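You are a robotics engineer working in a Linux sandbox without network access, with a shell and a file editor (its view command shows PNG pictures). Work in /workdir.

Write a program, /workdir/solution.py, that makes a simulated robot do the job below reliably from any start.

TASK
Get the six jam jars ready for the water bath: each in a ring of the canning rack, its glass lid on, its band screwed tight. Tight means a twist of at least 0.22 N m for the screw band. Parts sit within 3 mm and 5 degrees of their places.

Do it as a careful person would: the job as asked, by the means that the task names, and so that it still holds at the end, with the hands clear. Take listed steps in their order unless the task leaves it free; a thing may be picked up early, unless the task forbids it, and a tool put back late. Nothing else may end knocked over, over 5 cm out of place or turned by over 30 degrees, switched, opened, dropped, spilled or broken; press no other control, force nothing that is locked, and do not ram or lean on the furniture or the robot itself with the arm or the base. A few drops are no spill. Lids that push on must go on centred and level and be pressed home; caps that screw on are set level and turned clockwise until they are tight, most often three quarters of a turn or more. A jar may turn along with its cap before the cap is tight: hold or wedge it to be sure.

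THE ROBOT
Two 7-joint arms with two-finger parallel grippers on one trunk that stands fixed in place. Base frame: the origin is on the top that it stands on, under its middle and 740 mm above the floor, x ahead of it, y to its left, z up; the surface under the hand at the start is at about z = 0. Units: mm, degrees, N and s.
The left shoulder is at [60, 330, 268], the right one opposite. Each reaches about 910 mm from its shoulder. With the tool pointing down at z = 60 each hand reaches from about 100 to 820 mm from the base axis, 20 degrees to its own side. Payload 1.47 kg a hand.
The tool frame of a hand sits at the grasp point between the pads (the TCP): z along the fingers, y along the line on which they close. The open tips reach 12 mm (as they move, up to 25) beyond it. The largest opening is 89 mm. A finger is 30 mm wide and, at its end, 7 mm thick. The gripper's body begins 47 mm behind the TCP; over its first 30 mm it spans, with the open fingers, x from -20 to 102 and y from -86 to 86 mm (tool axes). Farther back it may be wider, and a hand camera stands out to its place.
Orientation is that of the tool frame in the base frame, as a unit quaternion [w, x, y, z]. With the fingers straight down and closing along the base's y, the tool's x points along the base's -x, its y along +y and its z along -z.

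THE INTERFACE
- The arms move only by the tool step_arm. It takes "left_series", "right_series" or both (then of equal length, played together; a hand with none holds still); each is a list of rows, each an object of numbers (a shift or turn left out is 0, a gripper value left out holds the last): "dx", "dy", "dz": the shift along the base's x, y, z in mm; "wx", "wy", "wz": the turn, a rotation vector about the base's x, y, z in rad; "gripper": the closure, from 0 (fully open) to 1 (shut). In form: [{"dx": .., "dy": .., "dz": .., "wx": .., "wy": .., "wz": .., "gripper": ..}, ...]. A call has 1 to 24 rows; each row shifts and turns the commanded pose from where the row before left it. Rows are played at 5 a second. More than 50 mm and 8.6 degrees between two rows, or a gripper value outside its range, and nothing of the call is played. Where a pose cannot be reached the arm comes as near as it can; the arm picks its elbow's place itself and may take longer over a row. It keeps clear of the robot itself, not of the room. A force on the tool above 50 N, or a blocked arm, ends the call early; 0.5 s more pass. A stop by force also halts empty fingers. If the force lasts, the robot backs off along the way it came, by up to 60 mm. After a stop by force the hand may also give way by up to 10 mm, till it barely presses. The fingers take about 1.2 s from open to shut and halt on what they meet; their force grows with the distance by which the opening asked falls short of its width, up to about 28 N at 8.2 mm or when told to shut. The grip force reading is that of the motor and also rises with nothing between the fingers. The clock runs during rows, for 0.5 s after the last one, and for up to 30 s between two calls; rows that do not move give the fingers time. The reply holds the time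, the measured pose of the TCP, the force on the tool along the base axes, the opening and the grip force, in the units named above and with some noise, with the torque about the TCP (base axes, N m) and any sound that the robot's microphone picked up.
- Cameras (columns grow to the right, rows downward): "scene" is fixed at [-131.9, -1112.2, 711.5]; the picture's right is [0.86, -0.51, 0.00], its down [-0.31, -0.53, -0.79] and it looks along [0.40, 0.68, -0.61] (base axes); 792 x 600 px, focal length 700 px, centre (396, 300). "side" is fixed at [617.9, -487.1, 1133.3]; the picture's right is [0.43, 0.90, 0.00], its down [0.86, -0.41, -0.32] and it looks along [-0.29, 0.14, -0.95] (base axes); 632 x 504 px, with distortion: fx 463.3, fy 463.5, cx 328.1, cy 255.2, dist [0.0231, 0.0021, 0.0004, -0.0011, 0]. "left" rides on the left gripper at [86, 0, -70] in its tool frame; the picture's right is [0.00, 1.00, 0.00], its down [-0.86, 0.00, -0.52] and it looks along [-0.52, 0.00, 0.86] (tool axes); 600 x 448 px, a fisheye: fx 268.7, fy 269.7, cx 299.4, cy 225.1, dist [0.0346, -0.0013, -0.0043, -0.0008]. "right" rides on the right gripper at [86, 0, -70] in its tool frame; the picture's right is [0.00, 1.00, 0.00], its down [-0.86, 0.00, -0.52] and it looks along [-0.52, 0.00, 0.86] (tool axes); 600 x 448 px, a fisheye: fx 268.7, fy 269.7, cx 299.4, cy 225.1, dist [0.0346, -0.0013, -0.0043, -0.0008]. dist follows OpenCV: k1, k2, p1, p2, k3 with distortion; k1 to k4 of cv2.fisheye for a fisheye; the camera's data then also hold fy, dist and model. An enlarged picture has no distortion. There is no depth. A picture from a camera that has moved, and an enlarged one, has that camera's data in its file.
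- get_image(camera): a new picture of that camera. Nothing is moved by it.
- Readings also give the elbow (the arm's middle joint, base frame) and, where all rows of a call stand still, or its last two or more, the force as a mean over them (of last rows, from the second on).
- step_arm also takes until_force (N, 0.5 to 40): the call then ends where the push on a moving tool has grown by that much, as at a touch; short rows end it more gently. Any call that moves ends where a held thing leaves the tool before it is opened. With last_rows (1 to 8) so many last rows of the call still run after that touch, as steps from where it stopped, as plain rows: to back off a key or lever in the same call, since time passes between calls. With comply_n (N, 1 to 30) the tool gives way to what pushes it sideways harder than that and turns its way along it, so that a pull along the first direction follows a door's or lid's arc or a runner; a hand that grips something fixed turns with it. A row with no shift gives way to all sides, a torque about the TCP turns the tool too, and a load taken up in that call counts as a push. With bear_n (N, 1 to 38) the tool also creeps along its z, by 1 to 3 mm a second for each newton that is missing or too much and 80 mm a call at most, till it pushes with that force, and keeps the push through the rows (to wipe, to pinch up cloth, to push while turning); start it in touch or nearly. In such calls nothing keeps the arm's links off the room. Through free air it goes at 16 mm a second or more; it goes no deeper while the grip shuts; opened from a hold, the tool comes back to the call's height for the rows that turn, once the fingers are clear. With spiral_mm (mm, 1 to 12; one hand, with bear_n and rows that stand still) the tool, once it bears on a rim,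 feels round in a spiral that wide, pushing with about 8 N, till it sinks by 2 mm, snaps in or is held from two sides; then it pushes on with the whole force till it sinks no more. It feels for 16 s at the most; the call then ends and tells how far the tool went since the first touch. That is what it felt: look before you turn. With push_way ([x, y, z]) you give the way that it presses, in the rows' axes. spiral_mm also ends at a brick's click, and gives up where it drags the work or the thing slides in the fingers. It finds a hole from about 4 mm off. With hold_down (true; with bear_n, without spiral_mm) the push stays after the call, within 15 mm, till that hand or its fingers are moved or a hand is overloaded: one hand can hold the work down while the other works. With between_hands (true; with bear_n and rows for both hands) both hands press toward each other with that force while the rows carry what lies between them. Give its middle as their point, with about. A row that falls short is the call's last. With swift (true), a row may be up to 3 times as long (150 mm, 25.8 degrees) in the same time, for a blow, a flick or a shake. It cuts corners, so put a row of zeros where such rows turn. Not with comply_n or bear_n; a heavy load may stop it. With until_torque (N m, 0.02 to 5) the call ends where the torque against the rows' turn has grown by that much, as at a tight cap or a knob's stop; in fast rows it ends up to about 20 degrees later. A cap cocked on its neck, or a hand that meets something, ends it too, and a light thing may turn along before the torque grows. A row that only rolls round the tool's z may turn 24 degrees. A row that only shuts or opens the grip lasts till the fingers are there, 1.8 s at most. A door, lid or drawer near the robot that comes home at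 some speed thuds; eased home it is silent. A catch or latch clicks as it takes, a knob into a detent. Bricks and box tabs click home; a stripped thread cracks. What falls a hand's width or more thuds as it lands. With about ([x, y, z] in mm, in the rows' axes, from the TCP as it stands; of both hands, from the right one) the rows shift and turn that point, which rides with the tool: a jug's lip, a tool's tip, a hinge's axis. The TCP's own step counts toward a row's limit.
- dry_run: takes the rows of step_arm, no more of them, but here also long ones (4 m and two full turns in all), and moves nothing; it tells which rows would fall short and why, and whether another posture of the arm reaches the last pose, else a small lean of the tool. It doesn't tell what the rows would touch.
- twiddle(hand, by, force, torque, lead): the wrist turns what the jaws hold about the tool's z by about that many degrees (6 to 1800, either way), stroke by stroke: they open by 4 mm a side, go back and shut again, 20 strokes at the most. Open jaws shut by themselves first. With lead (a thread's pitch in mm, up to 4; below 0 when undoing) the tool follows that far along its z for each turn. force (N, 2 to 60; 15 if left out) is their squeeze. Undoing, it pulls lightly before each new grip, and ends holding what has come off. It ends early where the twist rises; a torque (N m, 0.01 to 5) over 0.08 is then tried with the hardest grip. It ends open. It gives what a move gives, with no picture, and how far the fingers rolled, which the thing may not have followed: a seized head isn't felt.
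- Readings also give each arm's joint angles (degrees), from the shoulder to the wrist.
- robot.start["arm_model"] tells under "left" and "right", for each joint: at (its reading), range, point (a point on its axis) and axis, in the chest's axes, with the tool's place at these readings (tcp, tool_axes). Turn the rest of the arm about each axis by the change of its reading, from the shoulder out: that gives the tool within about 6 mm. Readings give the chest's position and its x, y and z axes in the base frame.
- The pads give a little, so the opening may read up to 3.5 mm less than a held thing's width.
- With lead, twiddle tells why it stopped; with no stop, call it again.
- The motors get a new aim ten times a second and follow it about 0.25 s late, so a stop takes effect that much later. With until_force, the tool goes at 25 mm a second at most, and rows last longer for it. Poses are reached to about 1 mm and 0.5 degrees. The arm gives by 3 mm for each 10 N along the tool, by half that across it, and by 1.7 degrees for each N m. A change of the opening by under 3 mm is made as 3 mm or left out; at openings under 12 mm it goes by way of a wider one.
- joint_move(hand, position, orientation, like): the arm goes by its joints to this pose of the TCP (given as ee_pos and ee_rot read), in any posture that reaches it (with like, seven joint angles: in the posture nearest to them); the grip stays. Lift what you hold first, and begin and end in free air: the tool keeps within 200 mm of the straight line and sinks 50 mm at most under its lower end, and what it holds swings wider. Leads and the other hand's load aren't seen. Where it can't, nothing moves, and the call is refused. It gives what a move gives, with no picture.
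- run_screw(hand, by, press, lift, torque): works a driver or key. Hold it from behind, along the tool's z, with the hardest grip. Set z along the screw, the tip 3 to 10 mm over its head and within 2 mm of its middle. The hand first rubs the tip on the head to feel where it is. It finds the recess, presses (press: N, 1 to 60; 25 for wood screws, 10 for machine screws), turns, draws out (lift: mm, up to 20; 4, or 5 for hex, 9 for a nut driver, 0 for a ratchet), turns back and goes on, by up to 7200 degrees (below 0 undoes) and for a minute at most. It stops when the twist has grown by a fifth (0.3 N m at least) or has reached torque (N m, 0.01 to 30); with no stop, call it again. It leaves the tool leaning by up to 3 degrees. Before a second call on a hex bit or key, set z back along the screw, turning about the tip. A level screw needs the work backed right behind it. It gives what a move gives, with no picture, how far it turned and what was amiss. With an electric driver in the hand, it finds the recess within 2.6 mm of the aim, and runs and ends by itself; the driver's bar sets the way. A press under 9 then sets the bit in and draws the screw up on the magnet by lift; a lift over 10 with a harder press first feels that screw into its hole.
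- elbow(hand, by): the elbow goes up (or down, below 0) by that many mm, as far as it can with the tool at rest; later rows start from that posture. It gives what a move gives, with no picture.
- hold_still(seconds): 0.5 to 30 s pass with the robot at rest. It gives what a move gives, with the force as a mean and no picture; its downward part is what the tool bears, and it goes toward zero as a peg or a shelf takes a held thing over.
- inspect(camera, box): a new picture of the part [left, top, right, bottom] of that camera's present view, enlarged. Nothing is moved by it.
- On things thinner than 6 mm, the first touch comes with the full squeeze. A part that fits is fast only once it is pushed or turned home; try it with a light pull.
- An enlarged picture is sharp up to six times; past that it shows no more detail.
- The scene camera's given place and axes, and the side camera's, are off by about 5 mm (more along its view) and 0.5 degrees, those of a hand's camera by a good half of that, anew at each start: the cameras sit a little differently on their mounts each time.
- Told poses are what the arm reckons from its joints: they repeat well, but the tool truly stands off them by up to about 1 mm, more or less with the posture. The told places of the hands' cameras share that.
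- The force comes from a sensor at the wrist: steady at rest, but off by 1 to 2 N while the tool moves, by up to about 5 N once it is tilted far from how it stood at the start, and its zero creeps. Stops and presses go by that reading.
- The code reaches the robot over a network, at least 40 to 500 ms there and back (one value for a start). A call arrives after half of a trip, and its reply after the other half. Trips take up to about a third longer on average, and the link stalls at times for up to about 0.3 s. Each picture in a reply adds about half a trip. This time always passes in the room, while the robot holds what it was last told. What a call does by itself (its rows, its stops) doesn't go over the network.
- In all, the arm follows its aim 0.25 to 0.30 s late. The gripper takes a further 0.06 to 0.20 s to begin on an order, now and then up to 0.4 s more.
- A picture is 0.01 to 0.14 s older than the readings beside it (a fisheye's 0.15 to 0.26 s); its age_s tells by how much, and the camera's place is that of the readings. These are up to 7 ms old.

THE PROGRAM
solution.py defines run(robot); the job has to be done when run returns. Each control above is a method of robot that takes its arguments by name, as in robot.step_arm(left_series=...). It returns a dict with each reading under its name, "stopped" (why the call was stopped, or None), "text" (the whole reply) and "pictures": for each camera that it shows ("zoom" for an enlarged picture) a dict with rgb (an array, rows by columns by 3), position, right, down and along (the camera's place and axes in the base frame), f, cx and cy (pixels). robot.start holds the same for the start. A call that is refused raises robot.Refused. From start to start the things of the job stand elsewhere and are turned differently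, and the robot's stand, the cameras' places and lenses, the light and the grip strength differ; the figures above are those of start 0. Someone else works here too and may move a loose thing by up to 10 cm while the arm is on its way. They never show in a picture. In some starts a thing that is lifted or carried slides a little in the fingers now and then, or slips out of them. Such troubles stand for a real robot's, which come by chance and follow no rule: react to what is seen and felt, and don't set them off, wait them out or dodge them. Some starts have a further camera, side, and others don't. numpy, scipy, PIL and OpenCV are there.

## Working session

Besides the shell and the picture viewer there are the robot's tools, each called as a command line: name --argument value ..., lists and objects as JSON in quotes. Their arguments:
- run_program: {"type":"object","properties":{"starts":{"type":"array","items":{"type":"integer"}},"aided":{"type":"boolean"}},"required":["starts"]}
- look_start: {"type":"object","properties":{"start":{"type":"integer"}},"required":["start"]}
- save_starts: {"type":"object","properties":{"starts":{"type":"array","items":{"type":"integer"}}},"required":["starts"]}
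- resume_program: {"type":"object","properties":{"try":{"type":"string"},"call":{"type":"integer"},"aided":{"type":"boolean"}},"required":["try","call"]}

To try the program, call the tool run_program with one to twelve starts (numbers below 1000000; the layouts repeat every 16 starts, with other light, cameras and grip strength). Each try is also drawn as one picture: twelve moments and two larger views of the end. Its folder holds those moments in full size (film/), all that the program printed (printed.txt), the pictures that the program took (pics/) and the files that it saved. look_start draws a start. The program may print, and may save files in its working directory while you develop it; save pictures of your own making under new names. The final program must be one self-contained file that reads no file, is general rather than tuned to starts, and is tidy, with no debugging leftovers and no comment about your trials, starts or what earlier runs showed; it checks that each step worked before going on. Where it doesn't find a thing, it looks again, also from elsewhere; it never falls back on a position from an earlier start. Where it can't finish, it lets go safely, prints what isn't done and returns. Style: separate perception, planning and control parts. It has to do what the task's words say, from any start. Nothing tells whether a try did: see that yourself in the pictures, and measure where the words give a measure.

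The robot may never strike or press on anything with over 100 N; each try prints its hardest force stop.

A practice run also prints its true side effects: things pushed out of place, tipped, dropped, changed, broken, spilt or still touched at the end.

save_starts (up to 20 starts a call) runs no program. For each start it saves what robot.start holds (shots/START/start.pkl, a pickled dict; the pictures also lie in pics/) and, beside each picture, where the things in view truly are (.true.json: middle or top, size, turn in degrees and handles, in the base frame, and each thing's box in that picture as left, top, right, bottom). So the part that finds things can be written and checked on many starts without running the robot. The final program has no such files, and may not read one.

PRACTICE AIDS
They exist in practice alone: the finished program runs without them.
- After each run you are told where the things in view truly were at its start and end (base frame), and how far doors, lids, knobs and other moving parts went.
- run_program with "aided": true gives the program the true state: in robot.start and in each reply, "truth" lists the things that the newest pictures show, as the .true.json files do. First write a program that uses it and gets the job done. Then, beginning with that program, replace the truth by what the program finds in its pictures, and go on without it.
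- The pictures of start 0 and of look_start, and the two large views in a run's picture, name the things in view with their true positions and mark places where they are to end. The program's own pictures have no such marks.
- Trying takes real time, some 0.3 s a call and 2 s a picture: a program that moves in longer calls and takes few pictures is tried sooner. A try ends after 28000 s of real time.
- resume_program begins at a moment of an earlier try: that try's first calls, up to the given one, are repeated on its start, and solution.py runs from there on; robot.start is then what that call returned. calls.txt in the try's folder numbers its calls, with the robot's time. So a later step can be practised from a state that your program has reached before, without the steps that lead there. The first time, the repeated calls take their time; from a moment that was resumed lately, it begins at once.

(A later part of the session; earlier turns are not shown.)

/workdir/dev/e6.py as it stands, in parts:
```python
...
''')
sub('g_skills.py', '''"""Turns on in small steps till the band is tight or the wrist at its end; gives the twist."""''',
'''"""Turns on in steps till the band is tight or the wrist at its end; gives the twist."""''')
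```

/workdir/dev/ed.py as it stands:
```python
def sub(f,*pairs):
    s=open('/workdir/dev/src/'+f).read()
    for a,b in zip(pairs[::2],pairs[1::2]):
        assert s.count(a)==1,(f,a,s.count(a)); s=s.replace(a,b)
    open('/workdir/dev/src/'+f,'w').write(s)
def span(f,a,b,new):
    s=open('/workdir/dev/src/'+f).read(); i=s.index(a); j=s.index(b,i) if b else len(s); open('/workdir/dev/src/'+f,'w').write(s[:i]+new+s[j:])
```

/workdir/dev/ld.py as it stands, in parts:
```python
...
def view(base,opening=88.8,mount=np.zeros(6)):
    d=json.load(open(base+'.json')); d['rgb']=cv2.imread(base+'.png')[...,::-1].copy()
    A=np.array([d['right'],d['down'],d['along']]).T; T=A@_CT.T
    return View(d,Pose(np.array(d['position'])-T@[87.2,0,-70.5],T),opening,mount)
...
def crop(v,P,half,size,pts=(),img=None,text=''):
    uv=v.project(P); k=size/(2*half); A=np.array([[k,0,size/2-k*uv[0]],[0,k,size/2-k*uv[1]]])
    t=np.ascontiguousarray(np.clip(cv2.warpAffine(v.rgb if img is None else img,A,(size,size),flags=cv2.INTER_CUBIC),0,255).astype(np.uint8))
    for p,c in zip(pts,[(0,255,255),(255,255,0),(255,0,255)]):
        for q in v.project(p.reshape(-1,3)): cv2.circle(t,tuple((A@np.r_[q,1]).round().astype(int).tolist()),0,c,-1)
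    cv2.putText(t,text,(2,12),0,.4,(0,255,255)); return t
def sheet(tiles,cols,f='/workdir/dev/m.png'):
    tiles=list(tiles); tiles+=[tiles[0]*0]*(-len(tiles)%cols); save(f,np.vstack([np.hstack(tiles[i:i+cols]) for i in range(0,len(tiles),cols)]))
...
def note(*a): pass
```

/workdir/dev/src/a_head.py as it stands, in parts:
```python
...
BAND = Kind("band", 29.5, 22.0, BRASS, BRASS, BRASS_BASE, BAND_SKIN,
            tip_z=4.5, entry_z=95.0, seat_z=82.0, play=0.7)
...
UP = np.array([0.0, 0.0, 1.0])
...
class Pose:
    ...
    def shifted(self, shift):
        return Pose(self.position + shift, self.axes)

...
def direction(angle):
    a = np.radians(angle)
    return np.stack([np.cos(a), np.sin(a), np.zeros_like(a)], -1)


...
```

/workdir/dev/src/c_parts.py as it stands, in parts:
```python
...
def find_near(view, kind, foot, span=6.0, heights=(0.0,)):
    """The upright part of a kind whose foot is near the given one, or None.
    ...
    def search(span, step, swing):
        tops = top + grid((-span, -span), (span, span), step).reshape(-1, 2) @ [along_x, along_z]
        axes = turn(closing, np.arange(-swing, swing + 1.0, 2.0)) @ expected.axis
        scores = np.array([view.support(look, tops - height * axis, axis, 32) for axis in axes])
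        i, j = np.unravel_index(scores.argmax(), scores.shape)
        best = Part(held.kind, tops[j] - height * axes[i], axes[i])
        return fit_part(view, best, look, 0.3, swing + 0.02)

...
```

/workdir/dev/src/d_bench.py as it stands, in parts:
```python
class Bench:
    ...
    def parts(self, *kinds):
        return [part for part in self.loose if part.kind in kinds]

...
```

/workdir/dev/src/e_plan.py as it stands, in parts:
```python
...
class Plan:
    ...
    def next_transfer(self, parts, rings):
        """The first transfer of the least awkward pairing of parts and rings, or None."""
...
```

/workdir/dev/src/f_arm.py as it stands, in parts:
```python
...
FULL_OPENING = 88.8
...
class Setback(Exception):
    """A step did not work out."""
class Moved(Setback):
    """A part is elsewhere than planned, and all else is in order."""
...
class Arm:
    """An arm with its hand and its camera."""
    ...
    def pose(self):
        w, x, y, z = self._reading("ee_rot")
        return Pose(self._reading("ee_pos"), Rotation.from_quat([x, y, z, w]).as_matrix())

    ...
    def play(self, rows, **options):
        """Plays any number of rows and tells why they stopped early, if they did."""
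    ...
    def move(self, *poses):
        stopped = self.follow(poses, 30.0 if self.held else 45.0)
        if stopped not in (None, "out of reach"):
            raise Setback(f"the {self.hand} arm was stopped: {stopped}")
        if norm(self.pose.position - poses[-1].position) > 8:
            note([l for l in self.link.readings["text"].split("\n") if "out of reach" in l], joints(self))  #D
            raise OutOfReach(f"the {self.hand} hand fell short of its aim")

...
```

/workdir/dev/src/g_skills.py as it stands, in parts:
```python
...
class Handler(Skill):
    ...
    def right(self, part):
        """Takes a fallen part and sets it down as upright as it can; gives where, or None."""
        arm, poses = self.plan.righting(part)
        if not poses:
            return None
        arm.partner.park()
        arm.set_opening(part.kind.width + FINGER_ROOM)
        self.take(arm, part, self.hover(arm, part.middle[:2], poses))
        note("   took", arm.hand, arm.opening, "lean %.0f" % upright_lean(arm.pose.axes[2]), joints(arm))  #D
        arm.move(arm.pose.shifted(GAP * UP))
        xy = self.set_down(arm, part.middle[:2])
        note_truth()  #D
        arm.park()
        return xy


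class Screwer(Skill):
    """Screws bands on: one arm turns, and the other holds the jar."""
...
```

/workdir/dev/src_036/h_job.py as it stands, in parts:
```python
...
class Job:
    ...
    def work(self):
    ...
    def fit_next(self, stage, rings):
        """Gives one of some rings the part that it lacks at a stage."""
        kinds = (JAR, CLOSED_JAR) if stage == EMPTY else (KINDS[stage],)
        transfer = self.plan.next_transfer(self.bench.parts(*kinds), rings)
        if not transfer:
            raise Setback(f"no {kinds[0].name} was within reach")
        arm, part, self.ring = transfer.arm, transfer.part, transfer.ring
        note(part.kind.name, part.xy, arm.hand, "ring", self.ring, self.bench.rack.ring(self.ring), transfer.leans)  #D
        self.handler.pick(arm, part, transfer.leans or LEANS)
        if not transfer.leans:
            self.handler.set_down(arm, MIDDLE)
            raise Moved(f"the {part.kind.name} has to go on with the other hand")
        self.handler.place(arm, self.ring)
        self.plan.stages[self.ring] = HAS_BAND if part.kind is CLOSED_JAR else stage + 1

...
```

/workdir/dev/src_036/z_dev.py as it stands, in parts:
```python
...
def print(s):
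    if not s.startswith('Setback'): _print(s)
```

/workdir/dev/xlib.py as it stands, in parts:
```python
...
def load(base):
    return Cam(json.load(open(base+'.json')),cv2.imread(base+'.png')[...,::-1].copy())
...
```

```bash
cd /workdir/dev; cat > e9.py <<'E'
from ed import *
sub('h_job.py', '''        transfer = self.plan.next_transfer(self.bench.parts(*kinds), rings)
        if not transfer:
''', '''        parts = self.bench.parts(*kinds)
        transfer = self.plan.next_transfer(parts, rings)
        if not transfer:
            if any(self.handler.right(part) is not None for part in parts):
                raise Moved(f"a {kinds[0].name} had to be taken out of a tight spot")
''')
sub('g_skills.py','"""Takes a fallen part and sets it down as upright as it can; gives where, or None."""','"""Takes a part however it lies, sets it down as upright as it can; gives where, or None."""')
E
python3 e9.py; cat > calls.py <<'E'
import sys,json,glob,os
run=sys.argv[1]; a,b=int(sys.argv[2]),int(sys.argv[3]); D=f'/workdir/runs/{run}/'
ps=sorted((f for f in glob.glob(D+'pics/*.json') if not os.path.basename(f).startswith('000')),key=lambda f:int(os.path.basename(f).split('_')[0])); i=0; out=''
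for l in open(D+'calls.txt'):
    w=l.split()
    if not w[0].isdigit(): continue
    n=int(w[0]); c=w[3]
    if c=='get_image':
        if a<=n<=b: out+=' [%d %s %s]\n'%(n,os.path.basename(ps[i])[:-5],[int(x) for x in json.load(open(ps[i]))['position']])
        i+=1
    elif a<=n<=b: out+=c[0]
print(out)
E
python3 calls.py 036_start64 0 2000 | tr '\n' ' ' | grep -o -E ".{330}d{5,}.{330}" | head -3; echo; python3 calls.py 036_start68 380 520 | tr '\n' ' '
```

```text
219]] sssdssh [445 494_right [381, -251, 205]] sshsssh [453 502_right [382, -297, 276]] sdssh [459 509_right [330, -785, 219]] sssdssh [467 517_right [377, -329, 206]] sshsssh [475 525_right [384, -284, 276]] sdsh [480 531_right [620, -612, 219]] sssdssh [488 539_right [340, -305, 205]] sshsssh [496 547_right [379, -280, 275]] sdddddsjdddddssh [513 564_right [461, -277, 299]] edsh [518 570_right [387, -374, 299]] dssh [523 575_right [365, -204, 300]] dsh [527 579_right [364, -203, 300]] dsh [531 583_right [461, -277, 299]] dsh [535 587_right [386, -375, 300]] dsh [539 591_right [152, -363, 248]] sssdssh [547 600_right [444, -332, 243]] sshsssh [555 608_righ

shsssh [386 432_right [472, 56, 244]] sdsh [391 438_right [375, -290, 219]] sssdssh [399 446_right [339, 86, 207]] sshsssh [407 454_right [380, 109, 276]] sdsh [412 459_right [586, -192, 220]] sssdsh [419 467_right [370, 62, 205]] sshsssh [427 475_right [371, 107, 276]] sdsh [432 480_right [432, -85, 219]] sssdssh [440 489_right [343, 121, 205]] sshsshssssh [452 501_right [380, 94, 276]] dsjsdssh [461 510_left [188, -55, 221]] sssedsh [469 519_left [380, 139, 207]] sshsssh [477 527_left [376, 91, 277]] sdsh [482 532_left [296, -135, 220]] sssdsh [489 540_left [410, 117, 206]] sshsssh [497 548_left [369, 99, 278]] dsjsdssh [506 557_right [619, -323, 219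]] sssdssh [514 566_right [407, 78, 205]] sshsss 
```

```bash
cd /workdir/dev; python3 calls.py 036_start68 514 620 | tr '\n' ' '; echo; python3 calls.py 036_start64 270 420 | tr '\n' ' '
```

```text
 [514 566_right [407, 78, 205]] sshsssh [522 574_right [371, 104, 276]] dssjsdssh [532 584_left [334, 250, 297]] edssdssdsjdsh [546 598_left [340, 179, 300]] dsh [550 603_left [455, 135, 300]] dsh [554 607_left [411, 21, 300]] dsh [558 611_left [431, 107, 301]] dsh [562 615_left [312, 129, 301]] dssh [567 620_left [453, 227, 299]] dsjjssdssh [578 632_left [334, 251, 297]] edsssssssssssssssssddhsshhsssshshshssdssh [620 675_left [376, 94, 222]]  
dsh [273 314_right [342, -545, 299]] edssh [279 320_right [390, -710, 299]] sdssh [285 327_right [183, 147, 223]] sssdssh [293 335_right [434, -290, 202]] sshsssh [301 344_right [421, -334, 281]] sdssh [307 350_right [34, -533, 223]] sssdssh [315 359_right [345, -267, 202]] sshsssh [323 367_right [385, -292, 281]] sdssh [329 373_right [402, -767, 224]] sssdssh [337 382_right [340, -304, 204]] sshsssh [345 390_right [379, -280, 282]] sdssh [351 396_right [354, -825, 223]] sssdssh [359 405_right [377, -328, 202]] sshsssh [367 413_right [384, -284, 280]] sdsh [372 418_right [197, -124, 197]] sssdsh [379 425_right [397, -293, 175]] sshsssh [387 434_right [362, -264, 255]] sdsh [392 439_right [245, -573, 218]] sssdssh [400 447_right [344, -266, 205]] sshsssh [408 456_right [384, -290, 275]] sdsh [413 461_right [329, -585, 219]] sssdsh [420 468_right [447, -294, 204]]  
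```

```bash
cd /workdir/dev; grep -c "tight spot" src/h_job.py; sed -n '530,546p;578,586p' ../runs/036_start68/calls.txt | tr '\n' ';'; python3 - <<'E'
from ld import *
D='/workdir/runs/036_start68/pics/'; T=[]
for n in ('584_left','632_left','598_left'):
    v=view(D+n,67); T.append(crop(v,np.array([385.,181,95]),110,400,text=n))
    for xy in ((385,181),(311,147)):
        p=find_near(v,BAND,np.array([*xy,82.]),8,(-6,-4,-2,0,2,4,6,8)); print(n,p and (p.foot,p.score))
sheet(T,3)
E
```

```text
1
530 1004.5 s step_arm;531 1005.9 s hold_still;532 1006.1 s get_image;533 1008.1 s elbow;534 1008.4 s dry_run;535 1010.1 s step_arm;536 1012.5 s step_arm;537 1012.7 s dry_run;538 1014.2 s step_arm;539 1015.6 s step_arm;540 1015.9 s dry_run;541 1017.5 s step_arm;542 1020.9 s joint_move;543 1021.2 s dry_run;544 1023.0 s step_arm;545 1024.3 s hold_still;546 1024.6 s get_image;578 1083.7 s get_image;579 1085.6 s elbow;580 1085.9 s dry_run;581 1087.5 s step_arm;582 1090.0 s step_arm;583 1091.9 s step_arm;584 1095.8 s step_arm;585 1097.7 s step_arm;586 1101.3 s step_arm;584_left (array([382.47, 178.27,  81.51]), 0.9793955468855522)
584_left (array([310.89, 147.65,  81.62]), 0.984884183903716)
632_left (array([382.51, 178.51,  81.46]), 0.9805660566245048)
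632_left (array([310.86, 147.85,  81.58]), 0.9866224922063144)
598_left (array([382.39, 178.55,  81.55]), 0.8199816950471183)
598_left (array([310.73, 147.98,  81.81]), 0.9582528995805822)
```

View /workdir/dev/m.png

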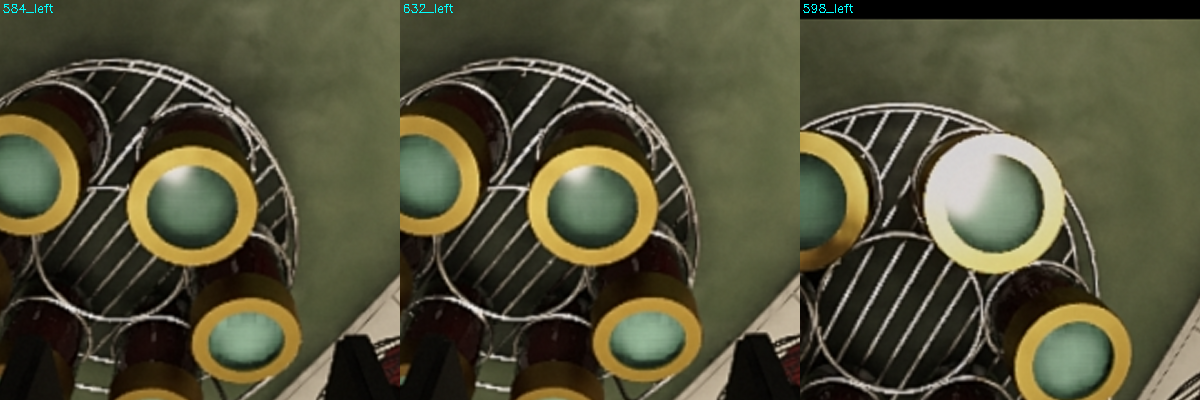

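```bash
cd /workdir/runs; grep -h "SETBACK\|MOVED" 02[3-9]*/log.txt 03[0-5]*/log.txt | sed 's/^\[[^]]*\] //' | cut -c1-90 | sort | uniq -c | sort -rn | head -24; grep -B3 "round the band" 02[3-9]*/log.txt 03[0-2]*/log.txt | cut -c1-170 | head -12
cd ../dev; cat > x7.py <<'E'
def experiment(job):
    rng = np.random.default_rng(int(abs(job.arms[0].pose.position[0]) * 10) + _R.n); move = Arm.move; state = dict(lifting=False, rings=set())
    def dropping(arm, *poses):
        if arm.held and state['lifting'] and job.ring not in state['rings']:
            state['rings'].add(job.ring); off = direction(rng.uniform(0, 360)) * rng.uniform(4, 14)
            move(arm, arm.pose.shifted(45 * UP), arm.pose.shifted(off + rng.uniform(60, 180) * UP))
            arm.play([{'gripper': 1 - 66 / FULL_OPENING}]); note('DROP', arm.held.kind.name, arm.pose.position, off)
            raise Setback('dropped')
        return move(arm, *poses)
    Arm.move = dropping
    lift = Screwer.lift_by_band
    def lifting(self, *a):
        state['lifting'] = True
        try: return lift(self, *a)
        finally: state['lifting'] = False
    Screwer.lift_by_band = lifting
    job.work()
E
python3 build.py x7.py
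```

```text
     90 SETBACK dropped
     22 SETBACK no jar was within reach
     20 SETBACK no lid was within reach
     19 MOVED a lid is no longer where it was seen
     13 SETBACK the closed jar slipped out of the hand
     13 SETBACK no band was within reach
     11 SETBACK the lid slipped out of the hand
      8 SETBACK the grip missed the jar
      7 MOVED a jar is no longer where it was seen
      6 SETBACK the jar slipped out of the hand
      5 SETBACK the fingers met something on their way round the band
      4 SETBACK the right arm was stopped: stopped in row 3 (right hand): the force on the tool pa
      4 SETBACK the grip missed the lid
      3 SETBACK the left arm was stopped: stopped in row 3 (left hand): the force on the tool pass
      2 SETBACK the right hand finds no free way
      2 SETBACK the left hand did not get there: out of reach
      2 SETBACK the fingers met something on their way round the lid
      2 SETBACK joint_move was refused: it found no way there; nothing moved
      1 SETBACK the right hand did not get there: out of reach
      1 SETBACK the right arm was stopped: stopped in row 7 (right hand): the force on the tool pa
      1 SETBACK the place for the jar in ring 2 is not plainly seen
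      1 SETBACK the left arm was stopped: stopped in row 9 (left hand): the force on the tool pass
      1 SETBACK the jar does not go home in ring 2
      1 SETBACK the fingers met something on their way round the jar
032_start43/log.txt-[1029 2260s] screw ring 4 [422.5 -30. ] right
032_start43/log.txt-[1039 2282s]    rack [ 353.7    9.6] 90.5 0.47
032_start43/log.txt-[1039 2282s]    seated band [ 1.4  1.  -0.4] score 0.99 g[426, -28, 89] y-127 t0 r[425, -29, 48] y40 t0 s[425, -29, 93] y-48 t0
032_start43/log.txt:[1042 2287s] SETBACK the fingers met something on their way round the band
--
032_start43/log.txt-[1059 2316s] screw ring 4 [422.4 -30.2] right
032_start43/log.txt-[1069 2338s]    rack [ 353.8    9.5] 90.5 0.49
032_start43/log.txt-[1069 2338s]    seated band [ 1.3  1.1 -0.4] score 0.98 g[426, -28, 89] y-127 t0 r[425, -29, 48] y40 t0 s[425, -29, 93] y-48 t0
032_start43/log.txt:[1072 2343s] SETBACK the fingers met something on their way round the band
2133 lines
```

run_program --starts '[74,75,76,77,78,79,53,56]' --aided true

```text
start 74: the program ran to its end; ended at 2922 s after 1745 calls; force stops 0; side effects: none; picture: runs/037_start74/film.png
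truly, at the start (base frame, mm): canning rack middle [416.0, 81.0, 35.0], turned 179.0 degrees; red jam jar middle [291.0, 398.0, 40.0], turned 51.0 degrees; glass lid middle [393.0, 401.0, 7.0], turned -170.0 degrees; red jam jar middle [139.0, 488.0, 40.0], turned 139.0 degrees; glass lid middle [122.0, 183.0, 7.0], turned -73.0 degrees; red jam jar middle [528.0, 475.0, 40.0], turned -119.0 degrees; glass lid middle [249.0, 284.0, 7.0], turned 152.0 degrees; red jam jar middle [550.0, 384.0, 40.0], turned -167.0 degrees; glass lid middle [213.0, -295.0, 7.0], turned 165.0 degrees; red jam jar middle [463.0, 296.0, 40.0], turned -92.0 degrees; glass lid middle [233.0, 54.0, 7.0], turned 163.0 degrees; red jam jar middle [265.0, 514.0, 40.0], turned -168.0 degrees; glass lid middle [424.0, -215.0, 7.0], turned -115.0 degrees; screw band middle [95.0, 54.0, 11.0], turned -179.0 degrees; screw band middle [101.0, -108.0, 11.0], turned -111.0 degrees; screw band middle [216.0, -114.0, 11.0], turned 96.0 degrees
truly, at the end (base frame, mm): canning rack middle [417.0, 80.0, 35.0], turned 178.0 degrees; red jam jar middle [496.0, 78.0, 48.0], turned 60.0 degrees; glass lid middle [457.0, 148.0, 88.0], turned -123.0 degrees; red jam jar middle [455.0, 9.0, 48.0], turned -138.0 degrees; glass lid middle [339.0, 83.0, 88.0], turned 96.0 degrees; red jam jar middle [379.0, 151.0, 48.0], turned -87.0 degrees; glass lid middle [379.0, 150.0, 88.0], turned 114.0 degrees; red jam jar middle [338.0, 83.0, 48.0], turned -52.0 degrees; glass lid middle [375.0, 12.0, 88.0], turned 122.0 degrees; red jam jar middle [375.0, 12.0, 48.0], turned 120.0 degrees; glass lid middle [496.0, 79.0, 88.0], turned -87.0 degrees; red jam jar middle [458.0, 148.0, 48.0], turned -161.0 degrees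; glass lid middle [456.0, 10.0, 88.0], turned 72.0 degrees; screw band middle [458.0, 148.0, 87.0], turned 162.0 degrees; screw band middle [496.0, 78.0, 87.0], turned 96.0 degrees; screw band middle [379.0, 151.0, 87.0], turned -84.0 degrees
[152 296s] SETBACK the grip missed the jar
[601 1027s] SETBACK the fingers met something on their way round the closed jar
[634 1077s] SETBACK the fingers met something on their way round the closed jar
[668 1132s] SETBACK the fingers met something on their way round the closed jar
[1745 2922s] end [4, 4, 4, 4, 4, 4] real 4629

start 75: the program ran to its end; ended at 3122 s after 1646 calls; force stops 0; side effects: none; picture: runs/037_start75/film.png
truly, at the start (base frame, mm): canning rack middle [355.0, 10.0, 35.0], turned -90.0 degrees; red jam jar middle [449.0, 198.0, 40.0], turned -71.0 degrees; glass lid middle [173.0, 44.0, 7.0], turned 117.0 degrees; red jam jar middle [336.0, 301.0, 40.0], turned -64.0 degrees; glass lid middle [266.0, 201.0, 7.0], turned 4.0 degrees; red jam jar middle [159.0, 460.0, 40.0], turned -156.0 degrees; glass lid middle [521.0, 443.0, 7.0], turned 75.0 degrees; red jam jar middle [294.0, 421.0, 40.0], turned -89.0 degrees; glass lid middle [202.0, -165.0, 7.0], turned -112.0 degrees; red jam jar middle [520.0, 339.0, 40.0], turned 46.0 degrees; glass lid middle [202.0, -277.0, 7.0], turned 115.0 degrees; red jam jar middle [376.0, 410.0, 40.0], turned -81.0 degrees; glass lid middle [292.0, -182.0, 7.0], turned -88.0 degrees; screw band middle [182.0, -39.0, 11.0], turned 88.0 degrees; screw band middle [522.0, -290.0, 11.0], turned -172.0 degrees; screw band middle [263.0, -473.0, 11.0], turned -8.0 degrees
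truly, at the end (base frame, mm): canning rack middle [354.0, 10.0, 35.0], turned -89.0 degrees; red jam jar middle [286.0, 48.0, 48.0], turned 51.0 degrees; glass lid middle [285.0, 48.0, 88.0], turned -161.0 degrees; red jam jar middle [353.0, 91.0, 48.0], turned 148.0 degrees; glass lid middle [352.0, 91.0, 88.0], turned -149.0 degrees; red jam jar middle [354.0, -70.0, 48.0], turned 99.0 degrees; glass lid middle [423.0, 50.0, 88.0], turned 4.0 degrees; red jam jar middle [424.0, -29.0, 48.0], turned 148.0 degrees; glass lid middle [425.0, -29.0, 88.0], turned -159.0 degrees; red jam jar middle [423.0, 51.0, 48.0], turned 178.0 degrees; glass lid middle [287.0, -30.0, 88.0], turned -9.0 degrees; red jam jar middle [287.0, -31.0, 48.0], turned -120.0 degrees; glass lid middle [355.0, -70.0, 88.0], turned -106.0 degrees; screw band middle [353.0, 91.0, 87.0], turned -76.0 degrees; screw band middle [423.0, 51.0, 87.0], turned 71.0 degrees; screw band middle [286.0, 48.0, 87.0], turned 22.0 degrees
[196 410s] SETBACK the grip missed the jar
[1646 3122s] end [4, 4, 4, 4, 4, 4] real 4816

start 76: the program ran to its end; ended at 3433 s after 1755 calls; force stops 0; side effects: none; picture: runs/037_start76/film.png
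truly, at the start (base frame, mm): canning rack middle [326.0, -286.0, 35.0], turned -91.0 degrees; red jam jar middle [334.0, -108.0, 40.0], turned 140.0 degrees; glass lid middle [196.0, -112.0, 7.0], turned -69.0 degrees; red jam jar middle [305.0, -8.0, 40.0], turned -69.0 degrees; glass lid middle [92.0, -22.0, 7.0], turned -99.0 degrees; red jam jar middle [497.0, 65.0, 40.0], turned -16.0 degrees; glass lid middle [209.0, 5.0, 7.0], turned -92.0 degrees; red jam jar middle [448.0, -87.0, 40.0], turned -8.0 degrees; glass lid middle [95.0, -197.0, 7.0], turned -100.0 degrees; red jam jar middle [345.0, 143.0, 40.0], turned 100.0 degrees; glass lid middle [122.0, -431.0, 7.0], turned -9.0 degrees; red jam jar middle [398.0, 2.0, 40.0], turned -70.0 degrees; glass lid middle [88.0, -657.0, 7.0], turned 134.0 degrees; screw band middle [234.0, -477.0, 11.0], turned -63.0 degrees; screw band middle [311.0, -564.0, 11.0], turned 175.0 degrees; screw band middle [267.0, -666.0, 11.0], turned 163.0 degrees
truly, at the end (base frame, mm): canning rack middle [325.0, -286.0, 35.0], turned -91.0 degrees; red jam jar middle [393.0, -329.0, 48.0], turned 16.0 degrees; glass lid middle [256.0, -324.0, 88.0], turned 119.0 degrees; red jam jar middle [327.0, -206.0, 48.0], turned -88.0 degrees; glass lid middle [256.0, -244.0, 88.0], turned 142.0 degrees; red jam jar middle [396.0, -248.0, 48.0], turned -68.0 degrees; glass lid middle [327.0, -206.0, 88.0], turned -95.0 degrees; red jam jar middle [257.0, -243.0, 48.0], turned -72.0 degrees; glass lid middle [325.0, -366.0, 88.0], turned 78.0 degrees; red jam jar middle [257.0, -324.0, 48.0], turned 130.0 degrees; glass lid middle [393.0, -329.0, 88.0], turned -146.0 degrees; red jam jar middle [325.0, -367.0, 48.0], turned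 -171.0 degrees; glass lid middle [396.0, -248.0, 88.0], turned 19.0 degrees; screw band middle [327.0, -206.0, 87.0], turned -137.0 degrees; screw band middle [257.0, -324.0, 87.0], turned 95.0 degrees; screw band middle [393.0, -329.0, 87.0], turned 96.0 degrees
[205 439s] SETBACK the grip missed the jar
[836 1646s] SETBACK the fingers met something on their way round the closed jar
[873 1718s] SETBACK the fingers met something on their way round the closed jar
[909 1783s] SETBACK the fingers met something on their way round the closed jar
[1755 3433s] end [4, 4, 4, 4, 4, 4] real 5154

start 77: the program ran to its end; ended at 3205 s after 1983 calls; force stops 0; side effects: none; picture: runs/037_start77/film.png
truly, at the start (base frame, mm): canning rack middle [355.0, 110.0, 35.0], turned -90.0 degrees; red jam jar middle [134.0, 468.0, 40.0], turned -3.0 degrees; glass lid middle [150.0, 231.0, 7.0], turned 56.0 degrees; red jam jar middle [391.0, 362.0, 40.0], turned 10.0 degrees; glass lid middle [261.0, 277.0, 7.0], turned 6.0 degrees; red jam jar middle [413.0, 466.0, 40.0], turned -109.0 degrees; glass lid middle [388.0, 550.0, 7.0], turned -84.0 degrees; red jam jar middle [486.0, 305.0, 40.0], turned -27.0 degrees; glass lid middle [140.0, -253.0, 7.0], turned 12.0 degrees; red jam jar middle [537.0, 490.0, 40.0], turned -157.0 degrees; glass lid middle [154.0, 109.0, 7.0], turned -5.0 degrees; red jam jar middle [291.0, 386.0, 40.0], turned 96.0 degrees; glass lid middle [284.0, -333.0, 7.0], turned -170.0 degrees; screw band middle [459.0, -102.0, 11.0], turned -101.0 degrees; screw band middle [213.0, -102.0, 11.0], turned 117.0 degrees; screw band middle [353.0, -86.0, 11.0], turned 7.0 degrees
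truly, at the end (base frame, mm): canning rack middle [355.0, 111.0, 35.0], turned -90.0 degrees; red jam jar middle [424.0, 71.0, 48.0], turned 29.0 degrees; glass lid middle [286.0, 152.0, 88.0], turned -3.0 degrees; red jam jar middle [356.0, 191.0, 48.0], turned 155.0 degrees; glass lid middle [425.0, 70.0, 88.0], turned 77.0 degrees; red jam jar middle [284.0, 72.0, 48.0], turned -145.0 degrees; glass lid middle [355.0, 191.0, 88.0], turned 40.0 degrees; red jam jar middle [354.0, 30.0, 48.0], turned 126.0 degrees; glass lid middle [285.0, 72.0, 88.0], turned -69.0 degrees; red jam jar middle [508.0, 348.0, 40.0], turned 43.0 degrees; glass lid middle [508.0, 349.0, 81.0], turned 104.0 degrees; red jam jar middle [285.0, 152.0, 48.0], turned -122.0 degrees; glass lid middle [354.0, 30.0, 88.0], turned 177.0 degrees; screw band middle [424.0, 71.0, 87.0], turned 128.0 degrees; screw band middle [508.0, 348.0, 79.0], turned -6.0 degrees; screw band middle [356.0, 191.0, 87.0], turned 144.0 degrees
Not done: ring 6 has no jar.
[261 470s] SETBACK the lid slipped out of the hand
[301 530s] SETBACK the lid slipped out of the hand
[903 1460s] SETBACK the closed jar slipped out of the hand
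[1277 2074s] SETBACK the fingers met something on their way round the closed jar
[1983 3205s] end [4, 4, 4, 4, 4, 0] real 4948

start 78: the program ran to its end; ended at 2700 s after 1612 calls; force stops 0; side effects: none; picture: runs/037_start78/film.png
truly, at the start (base frame, mm): canning rack middle [357.0, 213.0, 35.0], turned 88.0 degrees; red jam jar middle [149.0, 432.0, 40.0], turned 63.0 degrees; glass lid middle [256.0, 384.0, 7.0], turned -158.0 degrees; red jam jar middle [504.0, 435.0, 40.0], turned 174.0 degrees; glass lid middle [388.0, 489.0, 7.0], turned -114.0 degrees; red jam jar middle [366.0, 615.0, 40.0], turned 84.0 degrees; glass lid middle [276.0, 624.0, 7.0], turned -124.0 degrees; red jam jar middle [395.0, 390.0, 40.0], turned -157.0 degrees; glass lid middle [120.0, -175.0, 7.0], turned -111.0 degrees; red jam jar middle [298.0, 489.0, 40.0], turned 50.0 degrees; glass lid middle [478.0, -92.0, 7.0], turned 174.0 degrees; red jam jar middle [534.0, 613.0, 40.0], turned 84.0 degrees; glass lid middle [249.0, 34.0, 7.0], turned -139.0 degrees; screw band middle [266.0, -122.0, 11.0], turned 75.0 degrees; screw band middle [370.0, -102.0, 11.0], turned -168.0 degrees; screw band middle [124.0, 34.0, 11.0], turned -71.0 degrees
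truly, at the end (base frame, mm): canning rack middle [357.0, 212.0, 35.0], turned 88.0 degrees; red jam jar middle [425.0, 168.0, 48.0], turned 92.0 degrees; glass lid middle [359.0, 293.0, 88.0], turned -4.0 degrees; red jam jar middle [353.0, 131.0, 48.0], turned 115.0 degrees; glass lid middle [289.0, 256.0, 88.0], turned 102.0 degrees; red jam jar middle [359.0, 293.0, 48.0], turned 71.0 degrees; glass lid middle [429.0, 250.0, 88.0], turned 56.0 degrees; red jam jar middle [289.0, 255.0, 48.0], turned 46.0 degrees; glass lid middle [354.0, 130.0, 88.0], turned 23.0 degrees; red jam jar middle [286.0, 175.0, 48.0], turned 160.0 degrees; glass lid middle [285.0, 175.0, 88.0], turned -83.0 degrees; red jam jar middle [428.0, 250.0, 48.0], turned -83.0 degrees; glass lid middle [425.0, 168.0, 88.0], turned -66.0 degrees; screw band middle [289.0, 255.0, 87.0], turned -126.0 degrees; screw band middle [359.0, 293.0, 87.0], turned 93.0 degrees; screw band middle [428.0, 250.0, 87.0], turned 112.0 degrees
[645 1122s] SETBACK the closed jar slipped out of the hand
[778 1338s] SETBACK the closed jar slipped out of the hand
[1177 1993s] SETBACK the closed jar slipped out of the hand
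[1612 2700s] end [4, 4, 4, 4, 4, 4] real 4412

start 79: the program ran to its end; ended at 3642 s after 2039 calls; force stops 0; side effects: none; picture: runs/037_start79/film.png
truly, at the start (base frame, mm): canning rack middle [368.0, 9.0, 35.0], turned -91.0 degrees; red jam jar middle [384.0, 195.0, 40.0], turned -162.0 degrees; glass lid middle [452.0, 428.0, 7.0], turned -137.0 degrees; red jam jar middle [332.0, 361.0, 40.0], turned 55.0 degrees; glass lid middle [108.0, 210.0, 7.0], turned -33.0 degrees; red jam jar middle [253.0, 188.0, 40.0], turned 167.0 degrees; glass lid middle [125.0, -36.0, 7.0], turned -141.0 degrees; red jam jar middle [490.0, 178.0, 40.0], turned -13.0 degrees; glass lid middle [60.0, -118.0, 7.0], turned 80.0 degrees; red jam jar middle [518.0, 286.0, 40.0], turned -29.0 degrees; glass lid middle [262.0, -215.0, 7.0], turned 80.0 degrees; red jam jar middle [587.0, 432.0, 40.0], turned -27.0 degrees; glass lid middle [147.0, -270.0, 7.0], turned 164.0 degrees; screw band middle [348.0, -174.0, 11.0], turned -91.0 degrees; screw band middle [365.0, -283.0, 11.0], turned -55.0 degrees; screw band middle [186.0, -403.0, 11.0], turned 102.0 degrees
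truly, at the end (base frame, mm): canning rack middle [368.0, 7.0, 35.0], turned -92.0 degrees; red jam jar middle [300.0, 50.0, 48.0], turned -121.0 degrees; glass lid middle [299.0, 50.0, 88.0], turned -102.0 degrees; red jam jar middle [366.0, -73.0, 48.0], turned 92.0 degrees; glass lid middle [440.0, 45.0, 88.0], turned -99.0 degrees; red jam jar middle [372.0, 88.0, 48.0], turned 100.0 degrees; glass lid middle [372.0, 88.0, 88.0], turned -99.0 degrees; red jam jar middle [436.0, -34.0, 48.0], turned 107.0 degrees; glass lid middle [435.0, -33.0, 89.0], turned -67.0 degrees; red jam jar middle [299.0, -30.0, 48.0], turned -34.0 degrees; glass lid middle [299.0, -30.0, 88.0], turned 59.0 degrees; red jam jar middle [440.0, 45.0, 48.0], turned 6.0 degrees; glass lid middle [365.0, -72.0, 88.0], turned 57.0 degrees; screw band middle [366.0, -73.0, 87.0], turned 167.0 degrees; screw band middle [299.0, -30.0, 87.0], turned 5.0 degrees; screw band middle [440.0, 45.0, 87.0], turned -3.0 degrees
Not done: ring 5 has no jar.
[267 499s] SETBACK the lid slipped out of the hand
[520 927s] SETBACK the right hand fell short of its aim
[652 1149s] SETBACK the fingers met something on their way round the closed jar
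[686 1202s] SETBACK the fingers met something on their way round the closed jar
[2039 3642s] end [4, 4, 4, 4, 0, 4] real 5502

start 53: the program ran to its end; ended at 3021 s after 1786 calls; force stops 0; side effects: none; picture: runs/037_start53/film.png
truly, at the start (base frame, mm): canning rack middle [374.0, 10.0, 35.0], turned -84.0 degrees; red jam jar middle [167.0, 6.0, 40.0], turned 165.0 degrees; glass lid middle [206.0, 406.0, 7.0], turned -32.0 degrees; red jam jar middle [127.0, 149.0, 40.0], turned 125.0 degrees; glass lid middle [209.0, 235.0, 7.0], turned -7.0 degrees; red jam jar middle [354.0, 312.0, 40.0], turned -59.0 degrees; glass lid middle [356.0, 418.0, 7.0], turned -54.0 degrees; red jam jar middle [381.0, 214.0, 40.0], turned -166.0 degrees; glass lid middle [150.0, -112.0, 7.0], turned -175.0 degrees; red jam jar middle [456.0, 341.0, 40.0], turned -71.0 degrees; glass lid middle [235.0, -213.0, 7.0], turned 70.0 degrees; red jam jar middle [577.0, 335.0, 40.0], turned -154.0 degrees; glass lid middle [358.0, -421.0, 7.0], turned 103.0 degrees; screw band middle [330.0, -190.0, 11.0], turned -89.0 degrees; screw band middle [469.0, -186.0, 11.0], turned 86.0 degrees; screw band middle [123.0, -215.0, 11.0], turned -9.0 degrees
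truly, at the end (base frame, mm): canning rack middle [374.0, 10.0, 35.0], turned -84.0 degrees; red jam jar middle [381.0, -70.0, 48.0], turned 145.0 degrees; glass lid middle [440.0, 58.0, 88.0], turned -117.0 degrees; red jam jar middle [447.0, -23.0, 48.0], turned -11.0 degrees; glass lid middle [367.0, 91.0, 88.0], turned -95.0 degrees; red jam jar middle [440.0, 57.0, 48.0], turned -156.0 degrees; glass lid middle [302.0, 44.0, 88.0], turned 72.0 degrees; red jam jar middle [366.0, 90.0, 48.0], turned -44.0 degrees; glass lid middle [382.0, -70.0, 88.0], turned 149.0 degrees; red jam jar middle [310.0, -36.0, 48.0], turned 141.0 degrees; glass lid middle [310.0, -36.0, 88.0], turned 93.0 degrees; red jam jar middle [301.0, 43.0, 48.0], turned -122.0 degrees; glass lid middle [447.0, -23.0, 88.0], turned 141.0 degrees; screw band middle [381.0, -70.0, 87.0], turned 98.0 degrees; screw band middle [366.0, 90.0, 87.0], turned -126.0 degrees; screw band middle [440.0, 57.0, 87.0], turned -120.0 degrees
[692 1151s] SETBACK joint_move was refused: it found no way there; nothing moved
[693 1151s] SETBACK joint_move was refused: it found no way there; nothing moved
[1402 2353s] SETBACK the closed jar slipped out of the hand
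[1786 3021s] end [4, 4, 4, 4, 4, 4] real 4753

start 56: the program ran to its end; ended at 3647 s after 1858 calls; force stops 0; side effects: none; picture: runs/037_start56/film.png
truly, at the start (base frame, mm): canning rack middle [357.0, -481.0, 35.0], turned -90.0 degrees; red jam jar middle [178.0, -244.0, 40.0], turned -47.0 degrees; glass lid middle [283.0, -310.0, 7.0], turned -49.0 degrees; red jam jar middle [541.0, -103.0, 40.0], turned -4.0 degrees; glass lid middle [144.0, -121.0, 7.0], turned 109.0 degrees; red jam jar middle [294.0, -103.0, 40.0], turned 162.0 degrees; glass lid middle [434.0, -86.0, 7.0], turned 38.0 degrees; red jam jar middle [422.0, -295.0, 40.0], turned 88.0 degrees; glass lid middle [145.0, -524.0, 7.0], turned 1.0 degrees; red jam jar middle [368.0, -197.0, 40.0], turned -177.0 degrees; glass lid middle [342.0, -839.0, 7.0], turned 139.0 degrees; red jam jar middle [534.0, -197.0, 40.0], turned -83.0 degrees; glass lid middle [130.0, -614.0, 7.0], turned -60.0 degrees; screw band middle [326.0, -655.0, 11.0], turned -110.0 degrees; screw band middle [428.0, -754.0, 11.0], turned -1.0 degrees; screw band middle [60.0, -766.0, 11.0], turned -117.0 degrees
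truly, at the end (base frame, mm): canning rack middle [357.0, -481.0, 35.0], turned -89.0 degrees; red jam jar middle [426.0, -520.0, 48.0], turned -27.0 degrees; glass lid middle [288.0, -443.0, 88.0], turned -47.0 degrees; red jam jar middle [326.0, -684.0, 40.0], turned 91.0 degrees; glass lid middle [427.0, -520.0, 88.0], turned -125.0 degrees; red jam jar middle [288.0, -443.0, 48.0], turned -15.0 degrees; glass lid middle [425.0, -439.0, 88.0], turned -168.0 degrees; red jam jar middle [354.0, -400.0, 48.0], turned 53.0 degrees; glass lid middle [354.0, -400.0, 88.0], turned -112.0 degrees; red jam jar middle [425.0, -440.0, 48.0], turned 71.0 degrees; glass lid middle [359.0, -560.0, 89.0], turned 2.0 degrees; red jam jar middle [359.0, -561.0, 48.0], turned 53.0 degrees; glass lid middle [326.0, -684.0, 81.0], turned -134.0 degrees; screw band middle [359.0, -561.0, 93.0], turned 52.0 degrees; screw band middle [288.0, -443.0, 87.0], turned -75.0 degrees; screw band middle [426.0, -520.0, 87.0], turned 57.0 degrees
Not done: ring 3 has no jar.
Not done: ring 4 has a band that is not tight.
[61 151s] SETBACK the fingers met something on their way round the jar
[653 1289s] SETBACK no jar was within reach
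[678 1339s] SETBACK no jar was within reach
[877 1738s] SETBACK the fingers met something on their way round the closed jar
[1858 3646s] end [4, 4, 0, 3, 4, 4] real 5270
```

```bash
cd /workdir/dev; cat > st.py <<'E'
import sys,glob,re,os
for D in sorted(glob.glob('/workdir/runs/'+sys.argv[1]+'*')):
    out=os.path.basename(D); last=''
    for l in open(D+'/log.txt'):
        n=l[1:].split()[0]
        if 'DROP' in l: out+='\n  %s D'%n
        elif 'FALLEN [\'' in l:
            m=re.search(r"\('(.*?)', \[(.*?)\], (\d+), '(.*?)', '(.*)'",l)
            if m: t=re.findall(r't(\d+)',m[5]); out+=' <%s%s/%s z%d>'%(m[1][0],m[3],t[0] if t else '?',float(m[2].split(',')[2]))
            else: out+=' <>'
        elif 'righting []' in l: out+=' nograsp'
        elif 'took' in l: out+=' took'
        elif 'set down' in l: out+=' set(%s)'%re.search(r'lean (\S+)',l)[1]
        elif 'SETBACK' in l and 'dropped' not in l: out+=' !%s:%s'%(n,'bump' if 'met some' in l else 'slip' if 'slipped' in l else 'reach' if 'within reach' in l else l.split('SETBACK ')[1][:22].strip())
    print(out)
E
python3 st.py 037
```

```text
037_start53
  521 D <c71/71 z67> took set(-47)
  688 D !692:joint_move was refused !693:joint_move was refused <> <c70/73 z67> <c74/73 z69> took set(-66) <c90/90 z30> took set(-66) <c90/89 z30> took set(-66)
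  1000 D <c34/35 z70> took set(-65)
  1180 D <c21/21 z71> took set(-21)
  1357 D <c19/21 z69> took !1402:slip <> <c4/0 z87> took set(-1)
  1565 D <c29/30 z72> took set(-61)
037_start56 !61:bump
  510 D
  623 D <c61/60 z68> nograsp !653:reach <c60/60 z68> nograsp !678:reach <c62/60 z68> took set(-66)
  842 D <c31/33 z69> !877:bump <c33/34 z69> !915:bump <c35/37 z70> !948:bump <c38/40 z69> !985:bump <c40/40 z70> !1019:bump <c41/40 z69> !1053:bump <c40/41 z70> !1087:bump <c40/41 z68> !1120:bump <c41/41 z69> !1152:bump <c40/41 z69> !1189:bump <c40/41 z70> !1221:bump <c40/41 z69> !1254:bump <c42/42 z70> !1287:bump <c42/42 z70> !1321:bump <c41/42 z70> !1356:bump <c49/49 z68> !1391:bump <c54/54 z66> took set(-38)
  1486 D <c73/70 z72> !1520:bump <c71/70 z66> took set(7)
  1696 D <c53/53 z67> took set(-53)
037_start74 !152:the grip missed the ja
  566 D <c27/30 z71> !601:bump <c29/30 z71> !634:bump <c29/31 z71> !668:bump <c29/31 z71> !702:bump <c30/31 z71> !737:bump <c32/33 z71> took set(-66)
  929 D
  1052 D <c29/30 z71> !1086:bump <c28/30 z71> took set(3)
  1252 D <c42/43 z69> took set(-42)
  1421 D <c44/45 z69> took set(36)
  1589 D <c76/76 z66> took set(-66)
037_start75 !196:the grip missed the ja
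  558 D <> <j159/90 z51> <c90/90 z30> took set(28)
  779 D <c20/21 z71> took set(-21)
  946 D <c46/46 z67> took set(-45)
  1122 D <c26/25 z73> took set(-15)
  1312 D <c23/24 z71> took set(2)
  1439 D <c26/27 z71> took set(-22)
037_start76 !205:the grip missed the ja
  622 D <c20/21 z71> took set(20)
  799 D <c59/59 z66> !836:bump <c63/62 z68> !873:bump <c67/66 z68> !909:bump <c70/69 z67> took set(-11)
  1094 D <c22/23 z72> took set(-38)
  1261 D <c75/75 z69> took set(-66)
  1424 D <c53/53 z67> took set(-53)
  1589 D <c24/24 z72> took set(0)
037_start77 !261:slip !301:slip
  602 D <c75/72 z68> took set(-66)
  771 D <c67/68 z66> took set(-66) !903:slip <c67/66 z66> took set(-66)
  1074 D <c24/24 z71> took set(-8)
  1243 D <c45/47 z69> !1277:bump <c46/46 z70> !1311:bump <c44/45 z69> !1344:bump <c45/45 z70> !1377:bump <c45/45 z69> !1410:bump <c44/45 z70> !1444:bump <c46/44 z71> !1478:bump <c44/44 z70> !1512:bump <c43/44 z70> !1544:bump <c44/44 z71> !1578:bump <c43/44 z69> took set(-43)
  1673 D <c29/30 z72> !1708:bump <c29/30 z71> took set(5)
  1881 D
037_start78
  523 D <> <c90/90 z30> <c90/90 z30> took set(-66) !645:slip !778:slip
  891 D <c20/21 z72> took set(-20)
  1062 D <c22/25 z70> took set(-22) !1177:slip
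  1288 D <c28/30 z71> took set(-6)
  1455 D <c22/23 z71> took set(-22)
037_start79 !267:slip !520:the right hand fell sh
  616 D <c40/42 z67> !652:bump <c41/42 z69> !686:bump <c41/42 z69> !719:bump <c40/41 z69> !753:bump <c40/41 z69> took set(-56) !802:the right hand fell sh !848:slip
  982 D <c53/54 z69> !1016:bump <c53/52 z69> took set(36) <c90/90 z30> took set(-66)
  1226 D <c22/24 z71> took set(22)
  1404 D
  1524 D <c31/33 z71> !1564:bump <c38/39 z70> !1606:bump <c39/40 z69> !1649:bump <c38/40 z69> !1691:bump <c40/40 z69> took !1738:slip <c75/74 z66> took set(-66)
  1864 D <c56/55 z68> took set(-66) !2033:slip
```

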